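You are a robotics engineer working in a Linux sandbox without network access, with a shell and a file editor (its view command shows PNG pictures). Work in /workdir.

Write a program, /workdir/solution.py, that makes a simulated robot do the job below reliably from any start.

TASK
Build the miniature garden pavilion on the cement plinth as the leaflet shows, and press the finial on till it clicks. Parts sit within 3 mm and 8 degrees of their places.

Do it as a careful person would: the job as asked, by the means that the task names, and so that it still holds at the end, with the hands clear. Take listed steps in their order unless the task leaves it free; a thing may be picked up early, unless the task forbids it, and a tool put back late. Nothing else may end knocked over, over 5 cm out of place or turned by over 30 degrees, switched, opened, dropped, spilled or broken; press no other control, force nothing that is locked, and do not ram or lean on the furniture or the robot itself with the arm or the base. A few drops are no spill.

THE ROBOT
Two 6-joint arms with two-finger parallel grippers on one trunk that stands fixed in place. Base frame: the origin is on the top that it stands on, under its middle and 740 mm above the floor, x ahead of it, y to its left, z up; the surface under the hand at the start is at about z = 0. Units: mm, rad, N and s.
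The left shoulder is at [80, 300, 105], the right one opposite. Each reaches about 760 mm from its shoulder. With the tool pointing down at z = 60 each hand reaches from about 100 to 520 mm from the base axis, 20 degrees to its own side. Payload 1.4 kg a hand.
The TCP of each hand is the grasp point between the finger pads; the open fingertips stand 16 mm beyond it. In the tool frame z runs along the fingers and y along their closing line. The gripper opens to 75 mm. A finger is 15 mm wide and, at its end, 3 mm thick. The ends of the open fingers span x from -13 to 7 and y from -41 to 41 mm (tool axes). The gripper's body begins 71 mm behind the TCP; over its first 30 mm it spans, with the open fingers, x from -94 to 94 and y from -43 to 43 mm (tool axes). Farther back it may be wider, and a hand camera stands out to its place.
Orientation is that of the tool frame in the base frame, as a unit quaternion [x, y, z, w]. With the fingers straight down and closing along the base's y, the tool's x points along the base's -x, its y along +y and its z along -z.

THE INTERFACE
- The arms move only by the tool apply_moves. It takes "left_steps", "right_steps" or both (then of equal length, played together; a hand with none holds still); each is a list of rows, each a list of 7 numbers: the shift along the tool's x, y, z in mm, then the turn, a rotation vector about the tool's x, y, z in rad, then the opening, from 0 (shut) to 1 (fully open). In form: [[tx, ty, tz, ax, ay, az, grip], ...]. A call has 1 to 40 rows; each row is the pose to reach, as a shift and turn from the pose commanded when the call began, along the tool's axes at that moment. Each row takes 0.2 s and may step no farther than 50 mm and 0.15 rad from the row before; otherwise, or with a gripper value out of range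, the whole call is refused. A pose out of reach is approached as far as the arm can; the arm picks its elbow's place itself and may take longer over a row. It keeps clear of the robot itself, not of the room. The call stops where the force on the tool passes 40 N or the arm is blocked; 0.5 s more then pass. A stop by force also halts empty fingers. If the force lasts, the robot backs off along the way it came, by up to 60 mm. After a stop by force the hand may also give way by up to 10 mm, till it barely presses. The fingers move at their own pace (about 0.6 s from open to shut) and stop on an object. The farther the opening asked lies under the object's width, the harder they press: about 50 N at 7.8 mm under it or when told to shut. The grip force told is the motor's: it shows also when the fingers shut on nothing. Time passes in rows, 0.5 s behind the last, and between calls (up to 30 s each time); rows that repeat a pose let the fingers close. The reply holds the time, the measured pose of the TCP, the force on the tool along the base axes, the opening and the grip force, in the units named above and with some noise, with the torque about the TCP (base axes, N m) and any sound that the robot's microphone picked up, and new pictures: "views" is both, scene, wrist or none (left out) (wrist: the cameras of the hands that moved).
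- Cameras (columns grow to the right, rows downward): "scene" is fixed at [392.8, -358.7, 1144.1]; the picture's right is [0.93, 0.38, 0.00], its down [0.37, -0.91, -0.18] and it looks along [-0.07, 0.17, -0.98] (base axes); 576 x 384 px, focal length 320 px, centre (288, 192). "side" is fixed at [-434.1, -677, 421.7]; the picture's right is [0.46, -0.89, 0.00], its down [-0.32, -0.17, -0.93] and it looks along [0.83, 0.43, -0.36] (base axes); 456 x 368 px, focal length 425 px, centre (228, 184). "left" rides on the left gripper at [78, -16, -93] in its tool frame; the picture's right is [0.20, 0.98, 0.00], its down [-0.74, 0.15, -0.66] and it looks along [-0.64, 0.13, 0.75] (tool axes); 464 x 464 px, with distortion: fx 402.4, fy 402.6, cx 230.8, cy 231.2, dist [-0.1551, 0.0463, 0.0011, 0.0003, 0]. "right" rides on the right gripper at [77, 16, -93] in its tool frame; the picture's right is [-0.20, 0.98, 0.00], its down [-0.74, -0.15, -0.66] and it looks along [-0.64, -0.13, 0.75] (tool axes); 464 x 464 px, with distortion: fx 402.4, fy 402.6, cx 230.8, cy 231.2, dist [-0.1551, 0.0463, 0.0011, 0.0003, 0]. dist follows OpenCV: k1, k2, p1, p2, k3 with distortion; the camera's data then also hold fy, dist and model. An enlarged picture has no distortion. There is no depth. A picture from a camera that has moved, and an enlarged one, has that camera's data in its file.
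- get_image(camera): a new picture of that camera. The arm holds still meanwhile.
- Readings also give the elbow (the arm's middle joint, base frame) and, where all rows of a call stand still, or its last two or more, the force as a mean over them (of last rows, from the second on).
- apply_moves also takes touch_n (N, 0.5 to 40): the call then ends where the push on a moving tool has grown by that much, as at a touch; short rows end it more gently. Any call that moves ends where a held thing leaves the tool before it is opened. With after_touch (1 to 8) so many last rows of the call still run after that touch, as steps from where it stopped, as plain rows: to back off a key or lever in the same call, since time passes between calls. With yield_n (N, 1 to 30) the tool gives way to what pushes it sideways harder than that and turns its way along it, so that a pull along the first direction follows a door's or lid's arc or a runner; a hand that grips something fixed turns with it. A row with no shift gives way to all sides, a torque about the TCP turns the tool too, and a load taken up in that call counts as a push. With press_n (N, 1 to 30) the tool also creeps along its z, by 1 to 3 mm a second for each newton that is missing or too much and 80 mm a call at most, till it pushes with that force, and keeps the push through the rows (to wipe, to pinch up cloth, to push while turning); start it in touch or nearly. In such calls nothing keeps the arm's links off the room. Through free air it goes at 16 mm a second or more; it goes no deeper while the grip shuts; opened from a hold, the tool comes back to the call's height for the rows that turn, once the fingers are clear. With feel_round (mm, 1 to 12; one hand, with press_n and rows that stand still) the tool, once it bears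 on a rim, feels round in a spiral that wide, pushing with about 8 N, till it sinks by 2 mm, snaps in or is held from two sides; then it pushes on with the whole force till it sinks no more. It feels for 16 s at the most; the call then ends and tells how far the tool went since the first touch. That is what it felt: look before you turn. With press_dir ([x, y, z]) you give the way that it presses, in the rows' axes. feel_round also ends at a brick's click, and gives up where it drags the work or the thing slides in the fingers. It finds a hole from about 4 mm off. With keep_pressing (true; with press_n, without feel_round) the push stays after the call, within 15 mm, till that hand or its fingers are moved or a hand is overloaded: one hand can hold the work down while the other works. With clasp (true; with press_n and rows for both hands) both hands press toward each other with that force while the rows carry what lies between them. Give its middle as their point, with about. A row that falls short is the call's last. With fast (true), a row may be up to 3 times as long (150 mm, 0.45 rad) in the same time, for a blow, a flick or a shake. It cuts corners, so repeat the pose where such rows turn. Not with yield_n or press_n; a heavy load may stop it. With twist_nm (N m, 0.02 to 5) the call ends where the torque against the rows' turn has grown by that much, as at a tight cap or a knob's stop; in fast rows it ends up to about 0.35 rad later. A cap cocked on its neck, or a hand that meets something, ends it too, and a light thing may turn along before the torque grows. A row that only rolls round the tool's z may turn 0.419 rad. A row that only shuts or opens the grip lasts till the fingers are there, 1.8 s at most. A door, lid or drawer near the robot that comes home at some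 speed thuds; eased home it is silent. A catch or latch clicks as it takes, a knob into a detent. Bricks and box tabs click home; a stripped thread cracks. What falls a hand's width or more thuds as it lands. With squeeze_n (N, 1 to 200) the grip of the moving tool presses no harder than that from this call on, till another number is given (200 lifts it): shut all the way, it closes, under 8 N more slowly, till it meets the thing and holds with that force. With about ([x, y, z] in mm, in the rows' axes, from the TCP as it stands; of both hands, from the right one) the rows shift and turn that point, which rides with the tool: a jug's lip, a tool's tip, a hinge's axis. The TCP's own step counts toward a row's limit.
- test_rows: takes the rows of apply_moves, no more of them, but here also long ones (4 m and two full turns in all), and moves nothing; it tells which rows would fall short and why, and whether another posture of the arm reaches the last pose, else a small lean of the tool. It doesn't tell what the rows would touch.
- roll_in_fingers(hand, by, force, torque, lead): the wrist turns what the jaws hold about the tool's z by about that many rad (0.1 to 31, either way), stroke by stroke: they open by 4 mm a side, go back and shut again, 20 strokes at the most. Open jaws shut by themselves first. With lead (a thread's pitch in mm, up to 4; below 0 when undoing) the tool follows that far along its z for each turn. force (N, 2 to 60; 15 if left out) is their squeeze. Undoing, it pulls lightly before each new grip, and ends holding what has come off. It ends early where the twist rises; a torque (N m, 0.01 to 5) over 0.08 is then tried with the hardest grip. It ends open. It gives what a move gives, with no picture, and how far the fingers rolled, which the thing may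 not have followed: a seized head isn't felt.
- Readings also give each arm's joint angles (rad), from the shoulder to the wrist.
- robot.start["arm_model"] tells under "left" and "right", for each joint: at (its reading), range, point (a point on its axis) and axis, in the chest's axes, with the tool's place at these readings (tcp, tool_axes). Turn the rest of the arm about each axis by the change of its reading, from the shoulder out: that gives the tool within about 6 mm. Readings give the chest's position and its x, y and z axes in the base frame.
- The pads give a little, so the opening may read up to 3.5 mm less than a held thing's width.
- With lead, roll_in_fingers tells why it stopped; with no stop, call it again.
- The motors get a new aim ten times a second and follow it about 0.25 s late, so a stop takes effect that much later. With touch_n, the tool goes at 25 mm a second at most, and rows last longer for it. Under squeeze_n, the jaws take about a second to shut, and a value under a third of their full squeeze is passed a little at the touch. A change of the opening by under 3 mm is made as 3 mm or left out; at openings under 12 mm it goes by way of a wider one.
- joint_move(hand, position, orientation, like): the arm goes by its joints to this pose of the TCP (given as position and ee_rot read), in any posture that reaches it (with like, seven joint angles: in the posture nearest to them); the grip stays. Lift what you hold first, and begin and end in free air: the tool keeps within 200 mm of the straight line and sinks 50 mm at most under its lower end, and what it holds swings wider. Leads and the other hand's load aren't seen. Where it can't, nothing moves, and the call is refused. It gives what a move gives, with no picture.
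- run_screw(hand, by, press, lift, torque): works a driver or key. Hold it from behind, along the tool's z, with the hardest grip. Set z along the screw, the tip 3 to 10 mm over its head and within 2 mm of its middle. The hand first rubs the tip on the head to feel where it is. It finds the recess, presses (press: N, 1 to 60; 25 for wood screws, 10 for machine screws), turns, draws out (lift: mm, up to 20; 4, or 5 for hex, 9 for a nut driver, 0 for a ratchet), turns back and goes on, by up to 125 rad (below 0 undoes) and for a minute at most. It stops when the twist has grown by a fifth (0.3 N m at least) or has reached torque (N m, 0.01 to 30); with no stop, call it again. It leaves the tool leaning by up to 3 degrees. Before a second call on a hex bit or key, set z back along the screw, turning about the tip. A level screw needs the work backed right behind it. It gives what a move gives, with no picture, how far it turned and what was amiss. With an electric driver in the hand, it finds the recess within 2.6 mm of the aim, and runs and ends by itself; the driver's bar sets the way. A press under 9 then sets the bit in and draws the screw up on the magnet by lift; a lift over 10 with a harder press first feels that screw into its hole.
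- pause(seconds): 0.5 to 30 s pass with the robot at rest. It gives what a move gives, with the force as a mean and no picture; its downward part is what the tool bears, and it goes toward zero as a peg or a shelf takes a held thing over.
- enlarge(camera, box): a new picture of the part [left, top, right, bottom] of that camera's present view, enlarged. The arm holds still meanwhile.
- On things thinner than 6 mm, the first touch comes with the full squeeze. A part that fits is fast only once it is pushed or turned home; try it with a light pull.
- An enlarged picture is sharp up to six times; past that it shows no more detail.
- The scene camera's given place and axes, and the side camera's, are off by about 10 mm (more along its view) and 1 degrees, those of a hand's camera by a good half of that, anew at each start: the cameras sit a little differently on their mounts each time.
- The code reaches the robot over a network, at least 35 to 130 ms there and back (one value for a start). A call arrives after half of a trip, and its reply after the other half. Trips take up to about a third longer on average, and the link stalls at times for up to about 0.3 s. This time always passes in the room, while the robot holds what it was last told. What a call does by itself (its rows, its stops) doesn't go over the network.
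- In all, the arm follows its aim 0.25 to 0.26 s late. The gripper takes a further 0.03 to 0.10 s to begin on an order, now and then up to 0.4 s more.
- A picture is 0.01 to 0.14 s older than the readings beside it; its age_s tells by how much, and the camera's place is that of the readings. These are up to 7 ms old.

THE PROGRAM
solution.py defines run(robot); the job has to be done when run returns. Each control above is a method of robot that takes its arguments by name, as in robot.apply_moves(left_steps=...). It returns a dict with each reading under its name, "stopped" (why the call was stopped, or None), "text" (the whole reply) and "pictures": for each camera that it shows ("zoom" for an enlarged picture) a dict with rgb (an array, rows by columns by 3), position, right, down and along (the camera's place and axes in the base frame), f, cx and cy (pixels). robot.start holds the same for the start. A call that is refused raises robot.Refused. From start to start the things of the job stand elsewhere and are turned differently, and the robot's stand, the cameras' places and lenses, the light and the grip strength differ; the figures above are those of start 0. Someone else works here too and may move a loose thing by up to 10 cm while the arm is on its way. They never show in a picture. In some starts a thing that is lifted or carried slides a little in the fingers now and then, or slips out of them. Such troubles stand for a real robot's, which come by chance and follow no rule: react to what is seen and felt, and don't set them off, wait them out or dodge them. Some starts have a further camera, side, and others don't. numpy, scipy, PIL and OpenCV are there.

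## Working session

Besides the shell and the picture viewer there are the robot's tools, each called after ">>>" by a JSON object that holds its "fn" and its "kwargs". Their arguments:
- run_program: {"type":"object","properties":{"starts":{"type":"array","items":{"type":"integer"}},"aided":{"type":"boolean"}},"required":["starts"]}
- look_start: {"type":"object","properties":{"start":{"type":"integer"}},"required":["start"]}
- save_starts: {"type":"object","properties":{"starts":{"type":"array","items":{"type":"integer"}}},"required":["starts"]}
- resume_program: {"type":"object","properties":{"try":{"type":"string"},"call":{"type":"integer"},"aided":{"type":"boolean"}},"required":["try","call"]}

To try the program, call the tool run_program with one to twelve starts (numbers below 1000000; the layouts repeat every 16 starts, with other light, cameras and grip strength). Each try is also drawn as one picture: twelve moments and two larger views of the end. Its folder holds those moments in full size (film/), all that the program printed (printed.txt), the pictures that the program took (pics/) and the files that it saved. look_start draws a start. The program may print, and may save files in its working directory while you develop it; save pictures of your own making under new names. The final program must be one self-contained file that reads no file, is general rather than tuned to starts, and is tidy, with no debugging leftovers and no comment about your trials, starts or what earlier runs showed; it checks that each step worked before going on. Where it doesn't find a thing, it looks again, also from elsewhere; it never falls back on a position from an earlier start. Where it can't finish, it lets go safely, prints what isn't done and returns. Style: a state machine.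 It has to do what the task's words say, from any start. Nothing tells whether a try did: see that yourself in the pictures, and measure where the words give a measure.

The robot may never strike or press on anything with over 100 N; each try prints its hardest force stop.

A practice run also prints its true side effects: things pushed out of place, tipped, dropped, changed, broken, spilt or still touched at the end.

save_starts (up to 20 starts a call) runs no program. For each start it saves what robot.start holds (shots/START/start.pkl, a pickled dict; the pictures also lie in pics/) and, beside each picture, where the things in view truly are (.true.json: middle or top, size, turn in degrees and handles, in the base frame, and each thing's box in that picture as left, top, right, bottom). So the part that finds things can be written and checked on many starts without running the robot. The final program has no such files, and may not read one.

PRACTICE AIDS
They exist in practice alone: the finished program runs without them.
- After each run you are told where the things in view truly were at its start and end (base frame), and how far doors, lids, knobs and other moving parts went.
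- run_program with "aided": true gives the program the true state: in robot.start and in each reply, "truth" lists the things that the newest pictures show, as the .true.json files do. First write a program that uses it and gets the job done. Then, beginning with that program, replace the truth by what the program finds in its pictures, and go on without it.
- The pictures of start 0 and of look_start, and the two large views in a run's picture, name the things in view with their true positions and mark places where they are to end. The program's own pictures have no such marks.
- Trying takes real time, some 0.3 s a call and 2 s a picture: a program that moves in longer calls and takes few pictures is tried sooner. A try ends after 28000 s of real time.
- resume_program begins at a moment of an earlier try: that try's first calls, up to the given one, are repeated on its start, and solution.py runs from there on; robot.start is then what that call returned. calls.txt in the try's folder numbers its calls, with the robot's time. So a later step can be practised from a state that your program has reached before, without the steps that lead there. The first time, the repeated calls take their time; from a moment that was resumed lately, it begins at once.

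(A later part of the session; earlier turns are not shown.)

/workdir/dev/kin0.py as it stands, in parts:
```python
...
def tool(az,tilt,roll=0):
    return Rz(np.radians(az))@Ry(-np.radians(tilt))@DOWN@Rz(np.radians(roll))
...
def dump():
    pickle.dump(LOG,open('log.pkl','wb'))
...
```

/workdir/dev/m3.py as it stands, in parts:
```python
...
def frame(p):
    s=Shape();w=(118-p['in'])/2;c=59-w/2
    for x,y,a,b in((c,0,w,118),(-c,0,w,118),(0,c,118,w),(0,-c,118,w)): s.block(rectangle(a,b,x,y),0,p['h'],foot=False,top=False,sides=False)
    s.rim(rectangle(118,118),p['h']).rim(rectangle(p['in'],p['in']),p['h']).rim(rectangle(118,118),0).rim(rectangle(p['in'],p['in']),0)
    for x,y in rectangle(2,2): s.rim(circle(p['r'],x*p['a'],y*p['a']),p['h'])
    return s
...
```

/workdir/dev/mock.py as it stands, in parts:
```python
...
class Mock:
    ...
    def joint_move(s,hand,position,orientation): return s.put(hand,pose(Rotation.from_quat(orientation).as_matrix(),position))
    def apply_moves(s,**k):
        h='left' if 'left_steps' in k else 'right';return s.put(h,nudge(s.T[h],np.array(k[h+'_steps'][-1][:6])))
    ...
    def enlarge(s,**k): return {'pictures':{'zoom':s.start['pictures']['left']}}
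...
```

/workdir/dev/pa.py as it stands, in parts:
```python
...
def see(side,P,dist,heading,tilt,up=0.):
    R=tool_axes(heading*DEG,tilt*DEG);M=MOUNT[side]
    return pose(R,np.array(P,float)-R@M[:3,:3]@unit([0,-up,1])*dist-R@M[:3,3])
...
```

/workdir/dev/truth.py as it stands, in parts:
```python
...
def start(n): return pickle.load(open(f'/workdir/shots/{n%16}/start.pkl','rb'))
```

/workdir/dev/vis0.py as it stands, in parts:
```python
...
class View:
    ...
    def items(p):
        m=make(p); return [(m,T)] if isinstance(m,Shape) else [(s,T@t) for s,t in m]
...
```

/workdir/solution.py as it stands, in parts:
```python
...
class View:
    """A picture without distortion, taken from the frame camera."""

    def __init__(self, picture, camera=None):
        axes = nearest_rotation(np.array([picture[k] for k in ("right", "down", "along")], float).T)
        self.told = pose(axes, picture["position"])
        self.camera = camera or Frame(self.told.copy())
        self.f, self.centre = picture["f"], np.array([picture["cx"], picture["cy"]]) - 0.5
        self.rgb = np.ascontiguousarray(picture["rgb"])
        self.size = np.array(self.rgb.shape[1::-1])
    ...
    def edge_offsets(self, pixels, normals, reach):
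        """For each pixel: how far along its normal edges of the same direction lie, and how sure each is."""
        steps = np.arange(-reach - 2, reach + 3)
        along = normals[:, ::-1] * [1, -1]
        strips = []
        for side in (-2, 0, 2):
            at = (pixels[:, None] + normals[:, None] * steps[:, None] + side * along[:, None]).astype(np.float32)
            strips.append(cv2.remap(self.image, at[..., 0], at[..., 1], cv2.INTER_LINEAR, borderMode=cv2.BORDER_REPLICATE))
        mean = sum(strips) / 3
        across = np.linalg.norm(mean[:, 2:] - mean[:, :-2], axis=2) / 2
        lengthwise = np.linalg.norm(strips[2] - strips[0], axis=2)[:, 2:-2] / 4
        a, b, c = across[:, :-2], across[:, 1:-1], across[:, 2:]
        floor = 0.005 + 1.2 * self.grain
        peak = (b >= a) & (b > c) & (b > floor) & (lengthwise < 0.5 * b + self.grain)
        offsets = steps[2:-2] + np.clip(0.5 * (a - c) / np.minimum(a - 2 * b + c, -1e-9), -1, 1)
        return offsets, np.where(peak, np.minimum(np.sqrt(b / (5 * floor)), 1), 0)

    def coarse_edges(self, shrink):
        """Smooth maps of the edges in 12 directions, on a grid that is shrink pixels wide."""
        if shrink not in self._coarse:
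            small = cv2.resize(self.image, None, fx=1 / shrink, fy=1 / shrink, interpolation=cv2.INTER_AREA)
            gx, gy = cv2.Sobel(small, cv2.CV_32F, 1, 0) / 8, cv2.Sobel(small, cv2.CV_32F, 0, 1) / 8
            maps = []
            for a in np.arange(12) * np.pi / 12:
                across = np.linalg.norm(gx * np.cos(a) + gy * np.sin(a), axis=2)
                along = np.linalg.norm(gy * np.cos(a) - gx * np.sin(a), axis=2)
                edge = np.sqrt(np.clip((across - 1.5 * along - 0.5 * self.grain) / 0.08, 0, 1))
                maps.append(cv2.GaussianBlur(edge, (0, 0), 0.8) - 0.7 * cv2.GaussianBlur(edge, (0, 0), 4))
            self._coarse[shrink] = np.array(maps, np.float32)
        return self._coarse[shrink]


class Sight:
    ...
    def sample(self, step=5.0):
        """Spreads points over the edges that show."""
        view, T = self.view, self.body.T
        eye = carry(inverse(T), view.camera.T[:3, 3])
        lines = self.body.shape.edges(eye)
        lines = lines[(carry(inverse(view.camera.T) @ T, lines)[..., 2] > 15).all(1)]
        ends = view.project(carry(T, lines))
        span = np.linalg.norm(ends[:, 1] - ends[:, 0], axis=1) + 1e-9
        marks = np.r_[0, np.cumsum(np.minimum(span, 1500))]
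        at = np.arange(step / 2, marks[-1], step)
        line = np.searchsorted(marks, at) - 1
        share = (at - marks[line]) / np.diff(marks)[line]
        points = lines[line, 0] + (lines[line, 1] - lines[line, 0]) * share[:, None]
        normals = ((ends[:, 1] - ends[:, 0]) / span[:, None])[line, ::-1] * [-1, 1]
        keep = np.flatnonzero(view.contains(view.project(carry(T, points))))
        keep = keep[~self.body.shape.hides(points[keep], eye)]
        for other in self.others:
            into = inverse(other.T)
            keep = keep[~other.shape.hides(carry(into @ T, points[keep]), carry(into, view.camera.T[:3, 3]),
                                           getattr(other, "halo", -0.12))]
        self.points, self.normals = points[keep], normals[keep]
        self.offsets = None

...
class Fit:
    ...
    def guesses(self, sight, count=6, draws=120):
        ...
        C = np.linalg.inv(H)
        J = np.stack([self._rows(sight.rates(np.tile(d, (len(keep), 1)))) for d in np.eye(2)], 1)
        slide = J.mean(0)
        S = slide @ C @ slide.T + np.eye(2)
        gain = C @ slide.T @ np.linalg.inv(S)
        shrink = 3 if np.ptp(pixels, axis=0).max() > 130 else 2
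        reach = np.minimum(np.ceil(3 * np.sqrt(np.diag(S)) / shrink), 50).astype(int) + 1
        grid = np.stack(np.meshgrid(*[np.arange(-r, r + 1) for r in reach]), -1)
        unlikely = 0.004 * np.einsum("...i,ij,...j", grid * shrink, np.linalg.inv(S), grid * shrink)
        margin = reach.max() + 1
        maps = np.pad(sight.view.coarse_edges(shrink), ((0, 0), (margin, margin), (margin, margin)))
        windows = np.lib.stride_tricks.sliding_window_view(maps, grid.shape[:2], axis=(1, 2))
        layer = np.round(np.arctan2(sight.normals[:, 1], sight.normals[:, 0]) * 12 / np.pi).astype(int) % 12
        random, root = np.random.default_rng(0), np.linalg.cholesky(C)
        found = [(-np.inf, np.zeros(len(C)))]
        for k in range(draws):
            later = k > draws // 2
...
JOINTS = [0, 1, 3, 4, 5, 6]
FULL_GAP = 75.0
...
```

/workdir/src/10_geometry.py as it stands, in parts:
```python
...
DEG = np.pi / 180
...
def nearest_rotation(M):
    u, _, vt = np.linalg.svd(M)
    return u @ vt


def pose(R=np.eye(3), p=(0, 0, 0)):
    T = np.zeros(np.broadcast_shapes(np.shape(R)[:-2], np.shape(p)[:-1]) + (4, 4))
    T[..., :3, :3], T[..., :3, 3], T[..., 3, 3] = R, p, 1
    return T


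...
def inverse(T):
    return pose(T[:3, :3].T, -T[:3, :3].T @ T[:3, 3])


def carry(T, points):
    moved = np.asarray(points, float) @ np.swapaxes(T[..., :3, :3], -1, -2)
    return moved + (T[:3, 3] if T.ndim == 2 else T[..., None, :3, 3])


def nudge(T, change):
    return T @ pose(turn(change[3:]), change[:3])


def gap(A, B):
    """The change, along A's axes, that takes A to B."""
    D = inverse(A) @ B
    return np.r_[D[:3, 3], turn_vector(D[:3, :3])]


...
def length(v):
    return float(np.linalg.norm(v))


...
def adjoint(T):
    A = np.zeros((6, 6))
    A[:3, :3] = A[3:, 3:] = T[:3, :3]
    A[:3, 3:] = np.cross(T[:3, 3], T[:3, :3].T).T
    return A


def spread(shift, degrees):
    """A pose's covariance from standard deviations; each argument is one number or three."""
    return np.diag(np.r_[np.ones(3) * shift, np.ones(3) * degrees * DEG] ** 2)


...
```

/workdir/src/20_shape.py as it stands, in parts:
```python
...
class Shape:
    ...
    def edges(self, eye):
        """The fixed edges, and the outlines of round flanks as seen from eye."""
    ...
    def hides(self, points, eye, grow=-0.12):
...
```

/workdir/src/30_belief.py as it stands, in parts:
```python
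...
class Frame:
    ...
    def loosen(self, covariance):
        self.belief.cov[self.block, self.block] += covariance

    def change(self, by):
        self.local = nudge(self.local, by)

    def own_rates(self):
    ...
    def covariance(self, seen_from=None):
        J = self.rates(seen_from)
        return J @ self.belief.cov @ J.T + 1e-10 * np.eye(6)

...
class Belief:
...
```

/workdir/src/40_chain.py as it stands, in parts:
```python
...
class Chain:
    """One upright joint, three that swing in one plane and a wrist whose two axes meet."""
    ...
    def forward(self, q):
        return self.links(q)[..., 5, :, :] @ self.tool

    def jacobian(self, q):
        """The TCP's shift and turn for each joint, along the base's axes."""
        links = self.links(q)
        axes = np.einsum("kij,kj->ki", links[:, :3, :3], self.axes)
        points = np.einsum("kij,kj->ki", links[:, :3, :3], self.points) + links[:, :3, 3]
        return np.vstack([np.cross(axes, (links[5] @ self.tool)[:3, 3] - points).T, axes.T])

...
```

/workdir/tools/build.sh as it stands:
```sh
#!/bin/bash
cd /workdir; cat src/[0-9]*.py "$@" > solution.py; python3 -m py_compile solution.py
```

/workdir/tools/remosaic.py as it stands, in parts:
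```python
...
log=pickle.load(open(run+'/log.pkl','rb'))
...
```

View /workdir/start0/pics/000_scene.png

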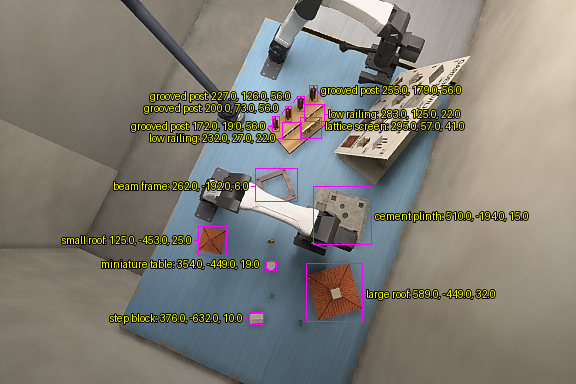

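```bash
cd /workdir && python3 - <<'E'
import pickle,numpy as np
s=pickle.load(open('shots/3/start.pkl','rb'))
for k,v in s.items():
    if k=='pictures':
        for c,p in v.items(): print(c,{a:(b if a!='rgb' else b.shape) for a,b in p.items()})
    elif k=='arm_model': print(v['right']['range'],v['right']['at'])
    elif k!='text': print(k,v)
L=pickle.load(open('runs/011_start13/log.pkl','rb'))
print(L[3][3])
for l in L[1:12]:
    print(l[0],np.round((l[1][-1]-l[2])*57.3,2))
for n in range(16):
    s=pickle.load(open(f'shots/{n}/start.pkl','rb'));print(n,s['left_position'],s['right_position'],s['pictures']['scene']['position'],s['pictures']['scene']['f'],list(s['pictures']))
E
cat tools/remosaic.py
```

```text
stopped None
t 0.0
left_position [397.7, 293.3, 118.1]
left_ee_rot [-0.001, 1.0, -0.007, -0.002]
left_contact_force [-0.4, 0.3, 0.1]
left_ft_torque [-0.01, 0.02, 0.0]
left_finger_gap 75.0
left_grip_force 0.2
left_joint angles [0.01, 0.433, 0.0, 1.325, 1.389, 1.557, 0.014]
left_elbow [191.1, 298.9, 345.0]
right_position [398.2, -293.9, 125.1]
right_ee_rot [0.002, 1.0, 0.006, -0.004]
right_contact_force [0.1, 0.6, -0.4]
right_ft_torque [0.02, 0.01, -0.04]
right_finger_gap 75.0
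right_grip_force 0.1
right_joint angles [0.01, 0.442, 0.0, 1.285, 1.422, 1.559, 0.014]
right_elbow [193.1, -299.0, 343.9]
chest position [0.1, -0.0, 105.0]
chest axes [[1.0, 0.0, 0.0], [0.0, 1.0, 0.0], [0.0, 0.0, 1.0]]
scene {'position': array([ 457.1, -176. , 1118.9]), 'right': array([0.8301, 0.5577, 0.    ]), 'down': array([ 0.536 , -0.7978, -0.276 ]), 'along': array([-0.1539,  0.2291, -0.9612]), 'f': 288.7, 'cx': 288.0, 'cy': 192.0, 'age_s': 0.023, 'rgb': (384, 576, 3)}
right {'position': array([ 322.8, -278.5,  219.9]), 'right': array([0.2071, 0.9783, 0.0108]), 'down': array([ 0.7428, -0.1644,  0.649 ]), 'along': array([ 0.6367, -0.1264, -0.7607]), 'f': 402.4, 'cx': 230.8, 'cy': 231.2, 'fy': 402.6, 'dist': array([-0.1551,  0.0463,  0.0011,  0.0003,  0.    ]), 'model': 'radial', 'age_s': 0.039, 'rgb': (464, 464, 3)}
left {'position': array([320.7, 277.6, 212.5]), 'right': array([-0.2042,  0.9788, -0.0127]), 'down': array([0.7415, 0.163 , 0.6508]), 'along': array([ 0.6391,  0.1235, -0.7592]), 'f': 402.4, 'cx': 230.8, 'cy': 231.2, 'fy': 402.6, 'dist': array([-0.1551,  0.0463,  0.0011,  0.0003,  0.    ]), 'model': 'radial', 'age_s': 0.042, 'rgb': (464, 464, 3)}
side {'position': array([-127.4,  104.5, 1454.2]), 'right': array([-0.0051, -1.    ,  0.    ]), 'down': array([-0.9678,  0.005 , -0.2517]), 'along': array([ 0.2517, -0.0013, -0.9678]), 'f': 505.5, 'cx': 228.0, 'cy': 184.0, 'age_s': 0.032, 'rgb': (368, 456, 3)}
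[[-2.58309, 3.01942], [-1.53589, 2.05949], [0.0, 0.0], [0.03491, 3.05433], [-1.53589, 1.53589], [0.03491, 3.10669], [-2.05949, 2.05949]] [0.01012, 0.44104, 0.0, 1.28543, 1.42209, 1.55823, 0.01344]
{'stopped': None, 't': 5.5, 'left_position': [397.6, 293.6, 117.1], 'left_ee_rot': [-0.003, 1.0, -0.006, -0.001], 'left_contact_force': [0.6, 0.3, 0.3], 'left_ft_torque': [-0.03, -0.04, 0.0], 'left_finger_gap': 75.1, 'left_grip_force': 0.1, 'left_joint angles': [0.01, 0.431, 0.0, 1.332, 1.381, 1.559, 0.016], 'left_elbow': [190.2, 299.1, 345.2], 'right_position': [380.3, -230.1, 190.8], 'right_ee_rot': [-0.088, 0.979, 0.022, 0.183], 'right_contact_force': [-2.9, -2.1, -3.3], 'right_ft_torque': [0.03, -0.02, 0.03], 'right_finger_gap': 0.0, 'right_grip_force': 46.2, 'right_joint angles': [0.211, 0.066, 0.0, 1.496, 1.21, 1.573, 0.033], 'right_elbow': [96.0, -291.9, 367.9], "right joints allow a turn about the tool's z of": [2.094, -2.094], 'chest position': [-0.2, -0.1, 104.9], 'chest axes': [[1.0, 0.0, 0.0], [0.0, 1.0, 0.0], [0.0, 0.0, 1.0]]}
r [-0.03  0.13  0.49 -0.51  0.54  0.53]
back [-0.48 -0.77  0.69 -0.88 -0.89 -0.73]
upa [ 0.46  1.02 -1.62  1.09  0.9   0.67]
upa_p [ 0.23  0.91 -1.34  0.8   0.5   0.15]
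back [-0.5  -1.01  0.82 -0.62 -0.95 -0.59]
upa [ 0.44  1.07 -1.38  0.95  0.9   0.81]
upa_p [ 0.32  0.9  -1.09  0.55  0.5   0.29]
back [-0.12 -1.03  1.1  -1.19 -0.64 -0.49]
upa [ 0.3   0.65 -0.98  0.84  0.87  0.62]
upa_p [ 0.3   0.54 -0.81  0.32  0.53  0.33]
back [-0.45 -1.2   0.97 -1.04 -0.98 -0.72]
0 [398.0, 294.4, 117.8] [397.7, -293.8, 125.1] [ 392.8 -358.7 1144.1] 320.5 ['scene', 'right', 'left', 'side']
1 [397.9, 293.3, 116.0] [398.3, -294.8, 124.1] [ -34.6   36.  1066.6] 386.5 ['scene', 'right', 'left', 'side']
2 [397.0, 294.0, 117.2] [397.5, -294.8, 124.9] [  -1.2 -293.6 1071.6] 428.7 ['scene', 'right', 'left', 'side']
3 [397.7, 293.3, 118.1] [398.2, -293.9, 125.1] [ 457.1 -176.  1118.9] 288.7 ['scene', 'right', 'left', 'side']
4 [397.5, 293.3, 129.3] [394.8, -295.1, 129.3] [  19.4 -293.7 1082.6] 430.8 ['scene', 'right', 'left', 'side']
5 [397.1, 293.6, 117.5] [397.4, -294.4, 124.9] [ -56.2  154.  1120.4] 523.7 ['scene', 'right', 'left', 'side']
6 [398.5, 294.5, 110.6] [397.8, -294.3, 125.0] [ 455.8 -208.5 1501.7] 478.0 ['scene', 'right', 'left', 'side']
7 [397.4, 294.9, 117.8] [398.4, -294.0, 125.2] [  19.9  180.4 1108.8] 498.0 ['scene', 'right', 'left', 'side']
8 [398.0, 293.8, 116.6] [397.7, -294.4, 124.4] [  56.6 -220.6 1142.2] 362.2 ['scene', 'right', 'left', 'side']
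9 [397.1, 294.4, 118.1] [398.4, -294.2, 125.6] [ 369.3 -123.  1173.1] 466.8 ['scene', 'right', 'left', 'side']
10 [398.2, 293.1, 117.4] [398.0, -293.8, 124.9] [  63.2  211.6 1173.7] 415.8 ['scene', 'right', 'left', 'side']
11 [397.6, 294.2, 118.2] [397.6, -294.7, 125.3] [  -1.4 -216.4 1140. ] 527.5 ['scene', 'right', 'left', 'side']
12 [397.0, 294.0, 117.3] [398.3, -294.8, 125.0] [ -47.4 -319.7 1150.8] 348.9 ['scene', 'right', 'left', 'side']
13 [397.6, 293.9, 117.1] [397.7, -294.6, 124.4] [ 568.3  171.6 1081.4] 340.3 ['scene', 'right', 'left', 'side']
14 [398.4, 293.9, 130.8] [397.1, -294.5, 124.8] [ 342.3 -466.8 1145.5] 326.8 ['scene', 'right', 'left', 'side']
15 [397.6, 294.4, 117.2] [397.6, -294.7, 124.9] [ 359.1 -461.5 1453.4] 454.3 ['scene', 'right', 'left', 'side']
import sys,json,pickle,cv2,numpy as np,os
run=sys.argv[1]
log=pickle.load(open(run+'/log.pkl','rb'))
calls=[l.split()[-1] for l in open(run+'/calls.txt')]
groups=[];cur=[]
files=sorted(f for f in os.listdir(run+'/pics') if f.endswith('zoom.json'))
last=-5
for f in files:
    k=int(f[:3])
    if k!=last+1: groups.append([])
    groups[-1].append(f);last=k
tags=[t for t,_ in log if t.endswith('_mos')]
poses={t:{k:v for k,v in r.items() if k not in('pictures','text')} for t,r in log if t.endswith('_pose')}
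out={}
for t,g in zip(tags,groups):
    t=t[:-4]
    P=[json.load(open(run+'/pics/'+f)) for f in g];I=[cv2.imread(run+'/pics/'+f[:-4]+'png') for f in g]
    f=np.median([p['f'] for p in P]);H,W=I[0].shape[:2]
    x0=min(-p['cx']/p['f'] for p in P);x1=max((W-p['cx'])/p['f'] for p in P)
    y0=min(-p['cy']/p['f'] for p in P);y1=max((H-p['cy'])/p['f'] for p in P)
    S=(int((x1-x0)*f),int((y1-y0)*f));cx,cy=-x0*f,-y0*f
    im=np.zeros((S[1],S[0],3),np.uint8)
    for p,i in zip(P,I):
        s=f/p['f']
        M=np.array([[s,0,cx-.5-s*(p['cx']-.5)],[0,s,cy-.5-s*(p['cy']-.5)]])
        w=cv2.warpAffine(i,M,S,flags=cv2.INTER_CUBIC,borderMode=cv2.BORDER_REPLICATE);m=cv2.warpAffine(np.ones((H,W),np.uint8),M,S,flags=cv2.INTER_NEAREST)>0
        im[m]=w[m]
    d=dict(P[len(P)//2]);d.update(f=f,cx=cx,cy=cy,rgb=im[:,:,::-1].copy(),pose=poses.get(t+'_pose'))
    out[t]=d;cv2.imwrite(run+'/'+t+'.png',im);print(t,S,f)
pickle.dump(out,open(run+'/mos.pkl','wb'))
```

```bash
cd /workdir && cat > src/35_vision.py <<'E'


# ----------------------------------------------------------------------------
# Vision: a shape's pose is found by laying its edges on those of a picture.
# ----------------------------------------------------------------------------

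def told_pose(picture):
    return pose(nearest_rotation(np.array([picture[k] for k in ("right", "down", "along")], float).T), picture["position"])


class View:
    """A picture without distortion, taken from the frame camera."""

    def __init__(self, picture, camera):
        self.camera, self.f, self.centre = camera, picture["f"], np.array([picture["cx"], picture["cy"]]) - 0.5
        self.rgb = np.ascontiguousarray(picture["rgb"])
        self.size = np.array(self.rgb.shape[1::-1])
        self.image = cv2.GaussianBlur(np.log(self.rgb.astype(np.float32) + 25), (0, 0), 0.8)
        self.grain = float(np.median(np.linalg.norm(self.image[2::3, ::3] - self.image[:-2:3, ::3], axis=2))) / 2
        self._coarse = {}

    def project(self, points):
        """The pixels of points that are given in the camera's frame."""
        return points[..., :2] / np.maximum(points[..., 2:], 1.0) * self.f + self.centre

    def ground(self, pixels, z):
        """Where the rays through these pixels come down to the height z."""
        T, slopes = self.camera.T, (np.asarray(pixels) - self.centre) / self.f
        rays = slopes @ T[:3, :2].T + T[:3, 2]
        return T[:3, 3] + rays * (z - T[2, 3]) / np.minimum(rays[..., 2:], -0.05)

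    def contains(self, pixels, border=4):
        return ((pixels > border) & (pixels < self.size - 1 - border)).all(-1)

    def edge_offsets(self, pixels, normals, reach):
        """For each pixel: how far along its normal edges of the same direction lie, and how sure each is."""
        steps = np.arange(-reach - 2, reach + 3)
        along = normals[:, ::-1] * [1, -1]
        strips = []
        for side in -2, 0, 2:
            at = (pixels[:, None] + normals[:, None] * steps[:, None] + side * along[:, None]).astype(np.float32)
            strips.append(cv2.remap(self.image, at[..., 0], at[..., 1], cv2.INTER_LINEAR, borderMode=cv2.BORDER_REPLICATE))
        mean = sum(strips) / 3
        across = np.linalg.norm(mean[:, 2:] - mean[:, :-2], axis=2) / 2
        lengthwise = np.linalg.norm(strips[2] - strips[0], axis=2)[:, 2:-2] / 4
        a, b, c = across[:, :-2], across[:, 1:-1], across[:, 2:]
        floor = 0.005 + 1.2 * self.grain
        peak = (b >= a) & (b > c) & (b > floor) & (lengthwise < 0.5 * b + self.grain)
        offsets = steps[2:-2] + np.clip(0.5 * (a - c) / np.minimum(a - 2 * b + c, -1e-9), -1, 1)
        return offsets, np.where(peak, np.minimum(np.sqrt(b / (5 * floor)), 1), 0)

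    def coarse_edges(self, shrink):
        """Smooth maps of the edges in 12 directions, on a grid that is shrink pixels wide."""
        if shrink not in self._coarse:
            small = cv2.resize(self.image, None, fx=1 / shrink, fy=1 / shrink, interpolation=cv2.INTER_AREA)
            gx, gy = cv2.Sobel(small, cv2.CV_32F, 1, 0) / 8, cv2.Sobel(small, cv2.CV_32F, 0, 1) / 8
            maps = []
            for a in np.arange(12) * np.pi / 12:
                across = np.linalg.norm(gx * np.cos(a) + gy * np.sin(a), axis=2)
                along = np.linalg.norm(gy * np.cos(a) - gx * np.sin(a), axis=2)
                edge = np.sqrt(np.clip((across - 1.5 * along - 0.5 * self.grain) / 0.08, 0, 1))
                maps.append(cv2.GaussianBlur(edge, (0, 0), 0.8) - 0.7 * cv2.GaussianBlur(edge, (0, 0), 4))
            self._coarse[shrink] = np.array(maps, np.float32)
        return self._coarse[shrink]


class Sight:
    """A shape in a view. T: its pose in the camera's frame, expected with this covariance.
    beside, before: (shape, pose, halo) of what may hide it, in its own frame and in the camera's."""
    EDGE_NOISE = 1.5

    def __init__(self, view, shape, T, covariance, beside=(), before=()):
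        self.view, self.shape, self.beside, self.before = view, shape, beside, before
        self.T, self.expected, self.covariance, self.firmness = T, T, covariance, np.linalg.inv(covariance)

    def showing(self, points):
        """Which of these points of the shape the camera can see."""
        back, seen = inverse(self.T), carry(self.T, points)
        keep = np.flatnonzero(self.view.contains(self.view.project(seen)) & (seen[:, 2] > 15))
        covers = [(self.shape, np.eye(4), -0.12), *self.beside] + [(s, back @ T, halo) for s, T, halo in self.before]
        for shape, T, halo in covers:
            into = inverse(T)
            keep = keep[~shape.hides(carry(into, points[keep]), carry(into, back[:3, 3]), halo)]
        return keep

    def sample(self, step=5.0):
        """Spreads points over the edges that show."""
        lines = self.shape.edges(inverse(self.T)[:3, 3])
        ends = self.view.project(carry(self.T, lines))
        span = np.linalg.norm(ends[:, 1] - ends[:, 0], axis=1) + 1e-9
        marks = np.r_[0, np.cumsum(np.minimum(span, 1500) * (carry(self.T, lines)[..., 2] > 15).all(1))]
        at = np.arange(step / 2, marks[-1], step)
        line = np.searchsorted(marks, at) - 1
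        points = lines[line, 0] + (lines[line, 1] - lines[line, 0]) * ((at - marks[line]) / np.diff(marks)[line])[:, None]
        keep = self.showing(points)
        self.points = points[keep]
        self.normals = ((ends[:, 1] - ends[:, 0]) / span[:, None])[line[keep], ::-1] * [-1, 1]
        return len(keep)

    def pixels(self):
        return self.view.project(carry(self.T, self.points))

    def rates(self, directions):
        """How the points move along these picture directions as the pose changes."""
        Q = carry(self.T, self.points)
        g = np.c_[directions, -(directions * Q[:, :2]).sum(1) / Q[:, 2]] * self.view.f / Q[:, 2:] @ self.T[:3, :3]
        return np.c_[g, np.cross(self.points, g)]

    def refine(self, widths):
        """Fits the pose to ever nearer edges. support: the share of the shape's edges that the picture bears out."""
        self.support, self.information, self.pull = 0.0, np.zeros((6, 6)), np.zeros(6)
        for width in widths:
            if self.sample() < 6:
                return
            start, rows = self.pixels(), np.arange(len(self.points))
            offsets, sureness = self.view.edge_offsets(start, self.normals, int(2.5 * width) + 1)
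            for last in False, False, False, False, True:
                left = offsets - ((self.pixels() - start) * self.normals).sum(1)[:, None]
                weights = sureness / (1 + (left / width) ** 2) ** 2
                best, J = weights.argmax(1), self.rates(self.normals)
                weighted = J.T * weights[rows, best] / max(self.EDGE_NOISE, width) ** 2
                self.information, self.pull = weighted @ J, weighted @ left[rows, best]
                if not last:
                    self.T = nudge(self.T, np.linalg.solve(self.information + self.firmness,
                                                           self.pull + self.firmness @ gap(self.T, self.expected)))
            self.support = float((sureness / (1 + (left / 1.6) ** 2) ** 2).max(1).mean())

    @property
    def strain(self):
        off = gap(self.expected, self.T)
        return float(off @ self.firmness @ off)

    def guesses(self, count, draws):
        """The likeliest poses that lay the shape's edges on edges of the picture."""
        if self.sample(7.0) < 8:
            return [self.T]
        keep = np.linspace(0, len(self.points) - 1, min(len(self.points), 200)).astype(int)
        self.points, self.normals = self.points[keep], self.normals[keep]
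        pixels, C = self.pixels(), self.covariance
        J = np.stack([self.rates(np.tile(d, (len(keep), 1))) for d in np.eye(2)], 1)
        if np.einsum("nij,jk,nik->", J, C, J) / len(keep) < 2.5 ** 2:
            return [self.T]
        slide = J.mean(0)
        S = slide @ C @ slide.T + np.eye(2)
        gain = C @ slide.T @ np.linalg.inv(S)
        shrink = 3 if np.ptp(pixels, axis=0).max() > 130 else 2
        reach = np.minimum(np.ceil(3 * np.sqrt(np.diag(S)) / shrink), 50).astype(int) + 1
        grid = np.stack(np.meshgrid(*[np.arange(-r, r + 1) for r in reach]), -1)
        unlikely = 0.004 * np.einsum("...i,ij,...j", grid * shrink, np.linalg.inv(S), grid * shrink)
        margin = reach.max() + 1
        maps = np.pad(self.view.coarse_edges(shrink), ((0, 0), (margin, margin), (margin, margin)))
        windows = np.lib.stride_tricks.sliding_window_view(maps, grid.shape[:2], axis=(1, 2))
        layer = np.round(np.arctan2(self.normals[:, 1], self.normals[:, 0]) * 12 / np.pi).astype(int) % 12
        random, root, found = np.random.default_rng(0), np.linalg.cholesky(C), []
        for k in range(draws):
            later = k > draws // 2
            around = sorted(found, key=lambda f: -f[0])[k % 5][1] if later else 0
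            change = around + root @ random.normal(size=6) * (0.4 if later else 1.1) * (k > 0)
            change -= gain @ slide @ change
            cells = np.round((pixels + J @ change + 0.5) / shrink - 0.5).astype(int) + margin - reach
            cells = np.clip(cells, 0, np.array(windows.shape[2:0:-1]) - 1)
            score = windows[layer, cells[:, 1], cells[:, 0]].mean(0) - unlikely
            best = np.unravel_index(score.argmax(), score.shape)
            found.append((score[best], change + gain @ (grid[best] * shrink)))
        chosen = [np.zeros(6)]
        for _, change in sorted(found, key=lambda f: -f[0]):
            if len(chosen) <= count and all(np.sqrt(((J @ (change - other)) ** 2).sum(1).mean()) > 3 for other in chosen):
                chosen.append(change)
        return [nudge(self.T, change) for change in chosen]

    def search(self, count=4, draws=60):
        """Finds the pose from afar."""
        tried = []
        for self.T in self.guesses(count, draws):
            self.refine((4.0, 2.2, 1.2))
            tried.append((self.support * min(len(self.points) / 12, 1) - 0.003 * self.strain, self.T))
        self.T = max(tried, key=lambda each: each[0])[1]
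        self.refine((1.2,))
        return self
E
cat > src/45_arm.py <<'E'


# ----------------------------------------------------------------------------
# Driving an arm whose joints are soft, stick, and stand off their readings.
# ----------------------------------------------------------------------------

class Trouble(Exception):
    """A step did not go as it should."""


class Joints(Frame):
    """The tool's pose as the joints give it; what is learnt is how far each joint stands from its reading."""

    def __init__(self, belief, chain):
        super().__init__(belief, None, np.eye(4), np.diag((np.array([1, 1.5, 1.5, 2, 2, 2]) * DEG) ** 2))
        self.chain, self.q, self.offsets = chain, np.zeros(6), np.zeros(6)

    def change(self, by):
        self.offsets = self.offsets + by
        self.local = self.chain.forward(self.q + self.offsets)

    def own_rates(self):
        return adjoint(pose(self.local[:3, :3].T)) @ self.chain.jacobian(self.q + self.offsets)


class Arm:
    HOME = np.array([0, -60, 140, -60, 90, 0]) * DEG
    FRICTION = np.array([0.35, 0.85, 1.2, 0.8, 0.7, 0.5]) * DEG
    STIFFNESS = np.array([100, 85, 85, 15, 15, 15]) * 1000.0
    SLACK = spread(0.7, 0.15)
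    CAMERA_SIZE = 464

    def __init__(self, robot, belief, side):
        self.robot, self.side, self.camera_side = robot, side, 1 if side == "right" else -1
        self.chain = Chain(robot.start, side)
        self.joints = Joints(belief, self.chain)
        self.tool = Frame(belief, self.joints, np.eye(4), self.SLACK)
        self.note(robot.start)
        self.aim, self.opening, self.held = self.q, FULL_GAP, None
        self.lag = {1: self.FRICTION.copy(), -1: -self.FRICTION}
        self.lens = robot.start["pictures"][side]
        self.told_mount = inverse(self.chain.forward(self.q)) @ told_pose(self.lens)
        self.camera = Frame(belief, self.tool, self.told_mount, spread((2.5, 3.5, 7), 0.3))

    @property
    def q(self):
        return self.joints.q

    def read(self, T):
        """Takes a new reading of the tool's pose; what was known of its slack fades as the joints move."""
        q = self.chain.solve(T)
        self.tool.fade(np.exp(-np.abs(q - self.q).max() / (50 * DEG)), self.SLACK)
        self.joints.q = q
        self.joints.change(0)

    def note(self, reply):
        self.reply, self.gap = reply, reply[self.side + "_finger_gap"]
        by_joints = self.chain.forward(np.array(reply[self.side + "_joint angles"])[JOINTS])[:3, :3]
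        told = Rotation.from_quat(reply[self.side + "_ee_rot"]).as_matrix()
        self.read(pose(nearest_rotation(by_joints + told), reply[self.side + "_position"]))

    def solve(self, T):
        """The joint readings at which the tool truly has the pose T."""
        return self.chain.solve(T @ inverse(self.tool.local)) - self.joints.offsets

    def tool_at(self, q):
        return self.chain.forward(q + self.joints.offsets) @ self.tool.local

    def picture(self, box=None):
        """A view from the hand's camera, of all that it sees or of a box in its picture."""
        box = [0, 0, self.CAMERA_SIZE, self.CAMERA_SIZE] if box is None else [int(k) for k in box]
        picture = self.robot.enlarge(camera=self.side, box=box)["pictures"]["zoom"]
        self.read(told_pose(picture) @ inverse(self.told_mount))
        return View(picture, self.camera)

    def play(self, aims, **options):
        """Sends joint aims, one a row; returns why the robot stopped, or None."""
        aims = np.vstack([self.aim, aims])
        tools, rows = self.chain.forward(aims), []
        for k in range(1, len(aims)):
            step = gap(tools[k - 1], tools[k])
            rows += list(np.linspace(aims[k - 1], aims[k], int(max(length(step[:3]) / 45, length(step[3:]) / 0.135)) + 2)[1:])
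        for first in range(0, len(rows), 40):
            batch, origin = np.array(rows[first:first + 40]), self.chain.forward(self.aim)
            steps = [[*gap(origin, T).tolist(), self.opening / FULL_GAP] for T in self.chain.forward(batch)]
            self.note(self.robot.apply_moves(**{self.side + "_steps": steps}, **options))
            self.aim = self.q if self.reply["stopped"] else batch[-1]
            if self.reply["stopped"]:
                return self.reply["stopped"]

    def follow(self, path, pace=40.0, rest=2, **options):
        """Follows a joint path at pace mm a row, aiming ahead of each joint by as much as it is known to lag."""
        path = np.vstack([self.q, path])
        steps = np.maximum(np.linalg.norm(np.diff(self.chain.forward(path)[:, :3, 3], axis=0), axis=1),
                           np.abs(np.diff(path, axis=0)).max(1) * 400)
        marks = np.r_[0, np.cumsum(steps + 1e-6)]
        at = np.linspace(0, marks[-1], int(marks[-1] / pace) + 2)
        path = np.stack([np.interp(at, marks, joint) for joint in path.T], 1)
        aims, ways, run = [], np.zeros(6), np.zeros(6)
        for before, q in zip(path, path[1:]):
            now = np.where(np.abs(q - before) > 0.04 * DEG, np.sign(q - before), ways)
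            ways, run = now, np.where(now == ways, run, 0) + np.abs(q - before)
            aims.append(q + (self.lag[1] * (1 + ways) + self.lag[-1] * (1 - ways)) / 2)
        stopped = self.play(aims + aims[-1:] * rest, **options)
        if not stopped and rest:
            for way, lag in self.lag.items():
                moved = (ways == way) & (run > 0.6 * DEG)
                lag += 0.4 * moved * np.clip(self.aim - self.q - lag, -0.8 * DEG, 0.8 * DEG)
        return stopped

    def move(self, path, pace=40.0, rest=2):
        """Follows a path that should be free."""
        stopped = self.follow(path, pace, rest)
        if stopped:
            raise Trouble(f"the {self.side} arm was stopped: {stopped}")

    def jump(self, q):
        """Goes to a posture by the robot's own means, which also sets its aim for certain."""
        T = self.chain.forward(q)
        self.note(self.robot.joint_move(hand=self.side, position=T[:3, 3].tolist(), like=np.insert(q, 2, 0).tolist(),
                                        orientation=Rotation.from_matrix(T[:3, :3]).as_quat().tolist()))
        self.aim = q

    def relax(self):
        """Aims at where the arm is, so that it neither pushes nor moves when the fingers open."""
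        self.play([self.q + (self.lag[1] + self.lag[-1]) / 2] * 2)

    def grip(self, opening):
        self.opening = opening
        self.play([self.aim] * 3)
E
python3 - <<'E'
import re
p='/workdir/src/30_belief.py';s=open(p).read()
s=s.replace('''    def change(self, by):
        self.local = nudge(self.local, by)
''','''    def fade(self, keep, covariance):
        """Lets an offset that wanders with this covariance drift back toward nothing."""
        self.local = nudge(np.eye(4), keep * gap(np.eye(4), self.local))
        self.belief.cov[self.block] *= keep
        self.belief.cov[:, self.block] *= keep
        self.loosen((1 - keep ** 2) * covariance)

    def change(self, by):
        self.local = nudge(self.local, by)
''')
open(p,'w').write(s)
E
cat > dev/p12.py <<'E'

import pickle
def run(robot):
    b=Belief();arms=[Arm(robot,b,s) for s in('left','right')];out={'start':robot.start}
    for a in arms:
        up=a.q-np.eye(6)[SHOULDER]*50*DEG
        a.move([up,a.HOME]);a.jump(a.HOME)
        print(a.side,np.round((a.q-a.HOME)/DEG,1),a.reply['stopped'])
    out['full']=robot.get_image(camera='scene')['pictures']['scene']
    p=out['full'];T=told_pose(p)
    g=np.stack(np.meshgrid(np.arange(0,800,20.),np.arange(-760,700,20.),[0,100]),-1).reshape(-1,3)
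    Q=carry(inverse(T),g);px=Q[:,:2]/Q[:,2:]*p['f']+[p['cx'],p['cy']]
    out['tiles']=[]
    for x in range(0,576,144):
        for y in range(0,384,96):
            if ((px>[x,y])&(px<[x+144,y+96])).all(1).any():
                box=[max(x-6,0),max(y-4,0),min(x+150,576),min(y+100,384)]
                out['tiles'].append((box,robot.enlarge(camera='scene',box=box)['pictures']['zoom']))
    out['q']=[a.q for a in arms]
    if 'side' in robot.start['pictures']: out['side']=robot.get_image(camera='side')['pictures']['side']
    pickle.dump(out,open('survey.pkl','wb'))
E
tools/build.sh dev/p12.py && echo ok
```

```text
ok
```

>>> {"fn": "run_program", "kwargs": {"starts": [0]}}

```text
start 0: the program ran to its end; ended at 18 s after 19 calls; force stops 0; side effects: none; picture: runs/012_start0/film.png
truly, at the start (base frame, mm): cement plinth middle [510.0, -194.0, 15.0], turned -82.0 degrees; step block middle [376.0, -632.0, 10.0], turned 25.0 degrees; miniature table middle [354.0, -449.0, 19.0], turned 28.0 degrees; drum stool middle [397.0, -544.0, 13.0], turned -108.0 degrees; drum stool middle [521.0, -589.0, 13.0], turned 21.0 degrees; grooved post middle [255.0, 179.0, 56.0], turned -117.0 degrees; grooved post middle [227.0, 126.0, 56.0], turned -117.0 degrees; grooved post middle [200.0, 73.0, 56.0], turned -117.0 degrees; grooved post middle [172.0, 19.0, 56.0], turned -117.0 degrees; low railing middle [283.0, 125.0, 22.0], turned -117.0 degrees; low railing middle [232.0, 27.0, 22.0], turned -117.0 degrees; lattice screen middle [295.0, 57.0, 41.0], turned -117.0 degrees; beam frame middle [262.0, -192.0, 6.0], turned 44.0 degrees; large roof middle [589.0, -449.0, 32.0], turned -143.0 degrees; small roof middle [125.0, -453.0, 25.0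], turned 103.0 degrees; finial middle [319.0, -377.0, 7.0], turned -143.0 degrees
truly, at the end (base frame, mm): cement plinth middle [510.0, -194.0, 15.0], turned -82.0 degrees; step block middle [376.0, -632.0, 10.0], turned 25.0 degrees; miniature table middle [354.0, -449.0, 19.0], turned 28.0 degrees; drum stool middle [397.0, -544.0, 13.0], turned -108.0 degrees; drum stool middle [521.0, -589.0, 13.0], turned 21.0 degrees; grooved post middle [255.0, 179.0, 56.0], turned -117.0 degrees; grooved post middle [227.0, 126.0, 56.0], turned -117.0 degrees; grooved post middle [200.0, 73.0, 56.0], turned -117.0 degrees; grooved post middle [172.0, 19.0, 56.0], turned -117.0 degrees; low railing middle [283.0, 125.0, 22.0], turned -117.0 degrees; low railing middle [232.0, 27.0, 22.0], turned -117.0 degrees; lattice screen middle [295.0, 57.0, 41.0], turned -117.0 degrees; beam frame middle [262.0, -192.0, 6.0], turned 44.0 degrees; large roof middle [589.0, -449.0, 32.0], turned -143.0 degrees; small roof middle [125.0, -453.0, 25.0], turned 103.0 degrees; finial middle [319.0, -377.0, 7.0], turned -143.0 degrees
left [ 1.1 -0.3  0.7 -0.2  0.2 -1.2] None
right [-0.5 -0.8  0.4  0.6  0.1  1. ] None
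```

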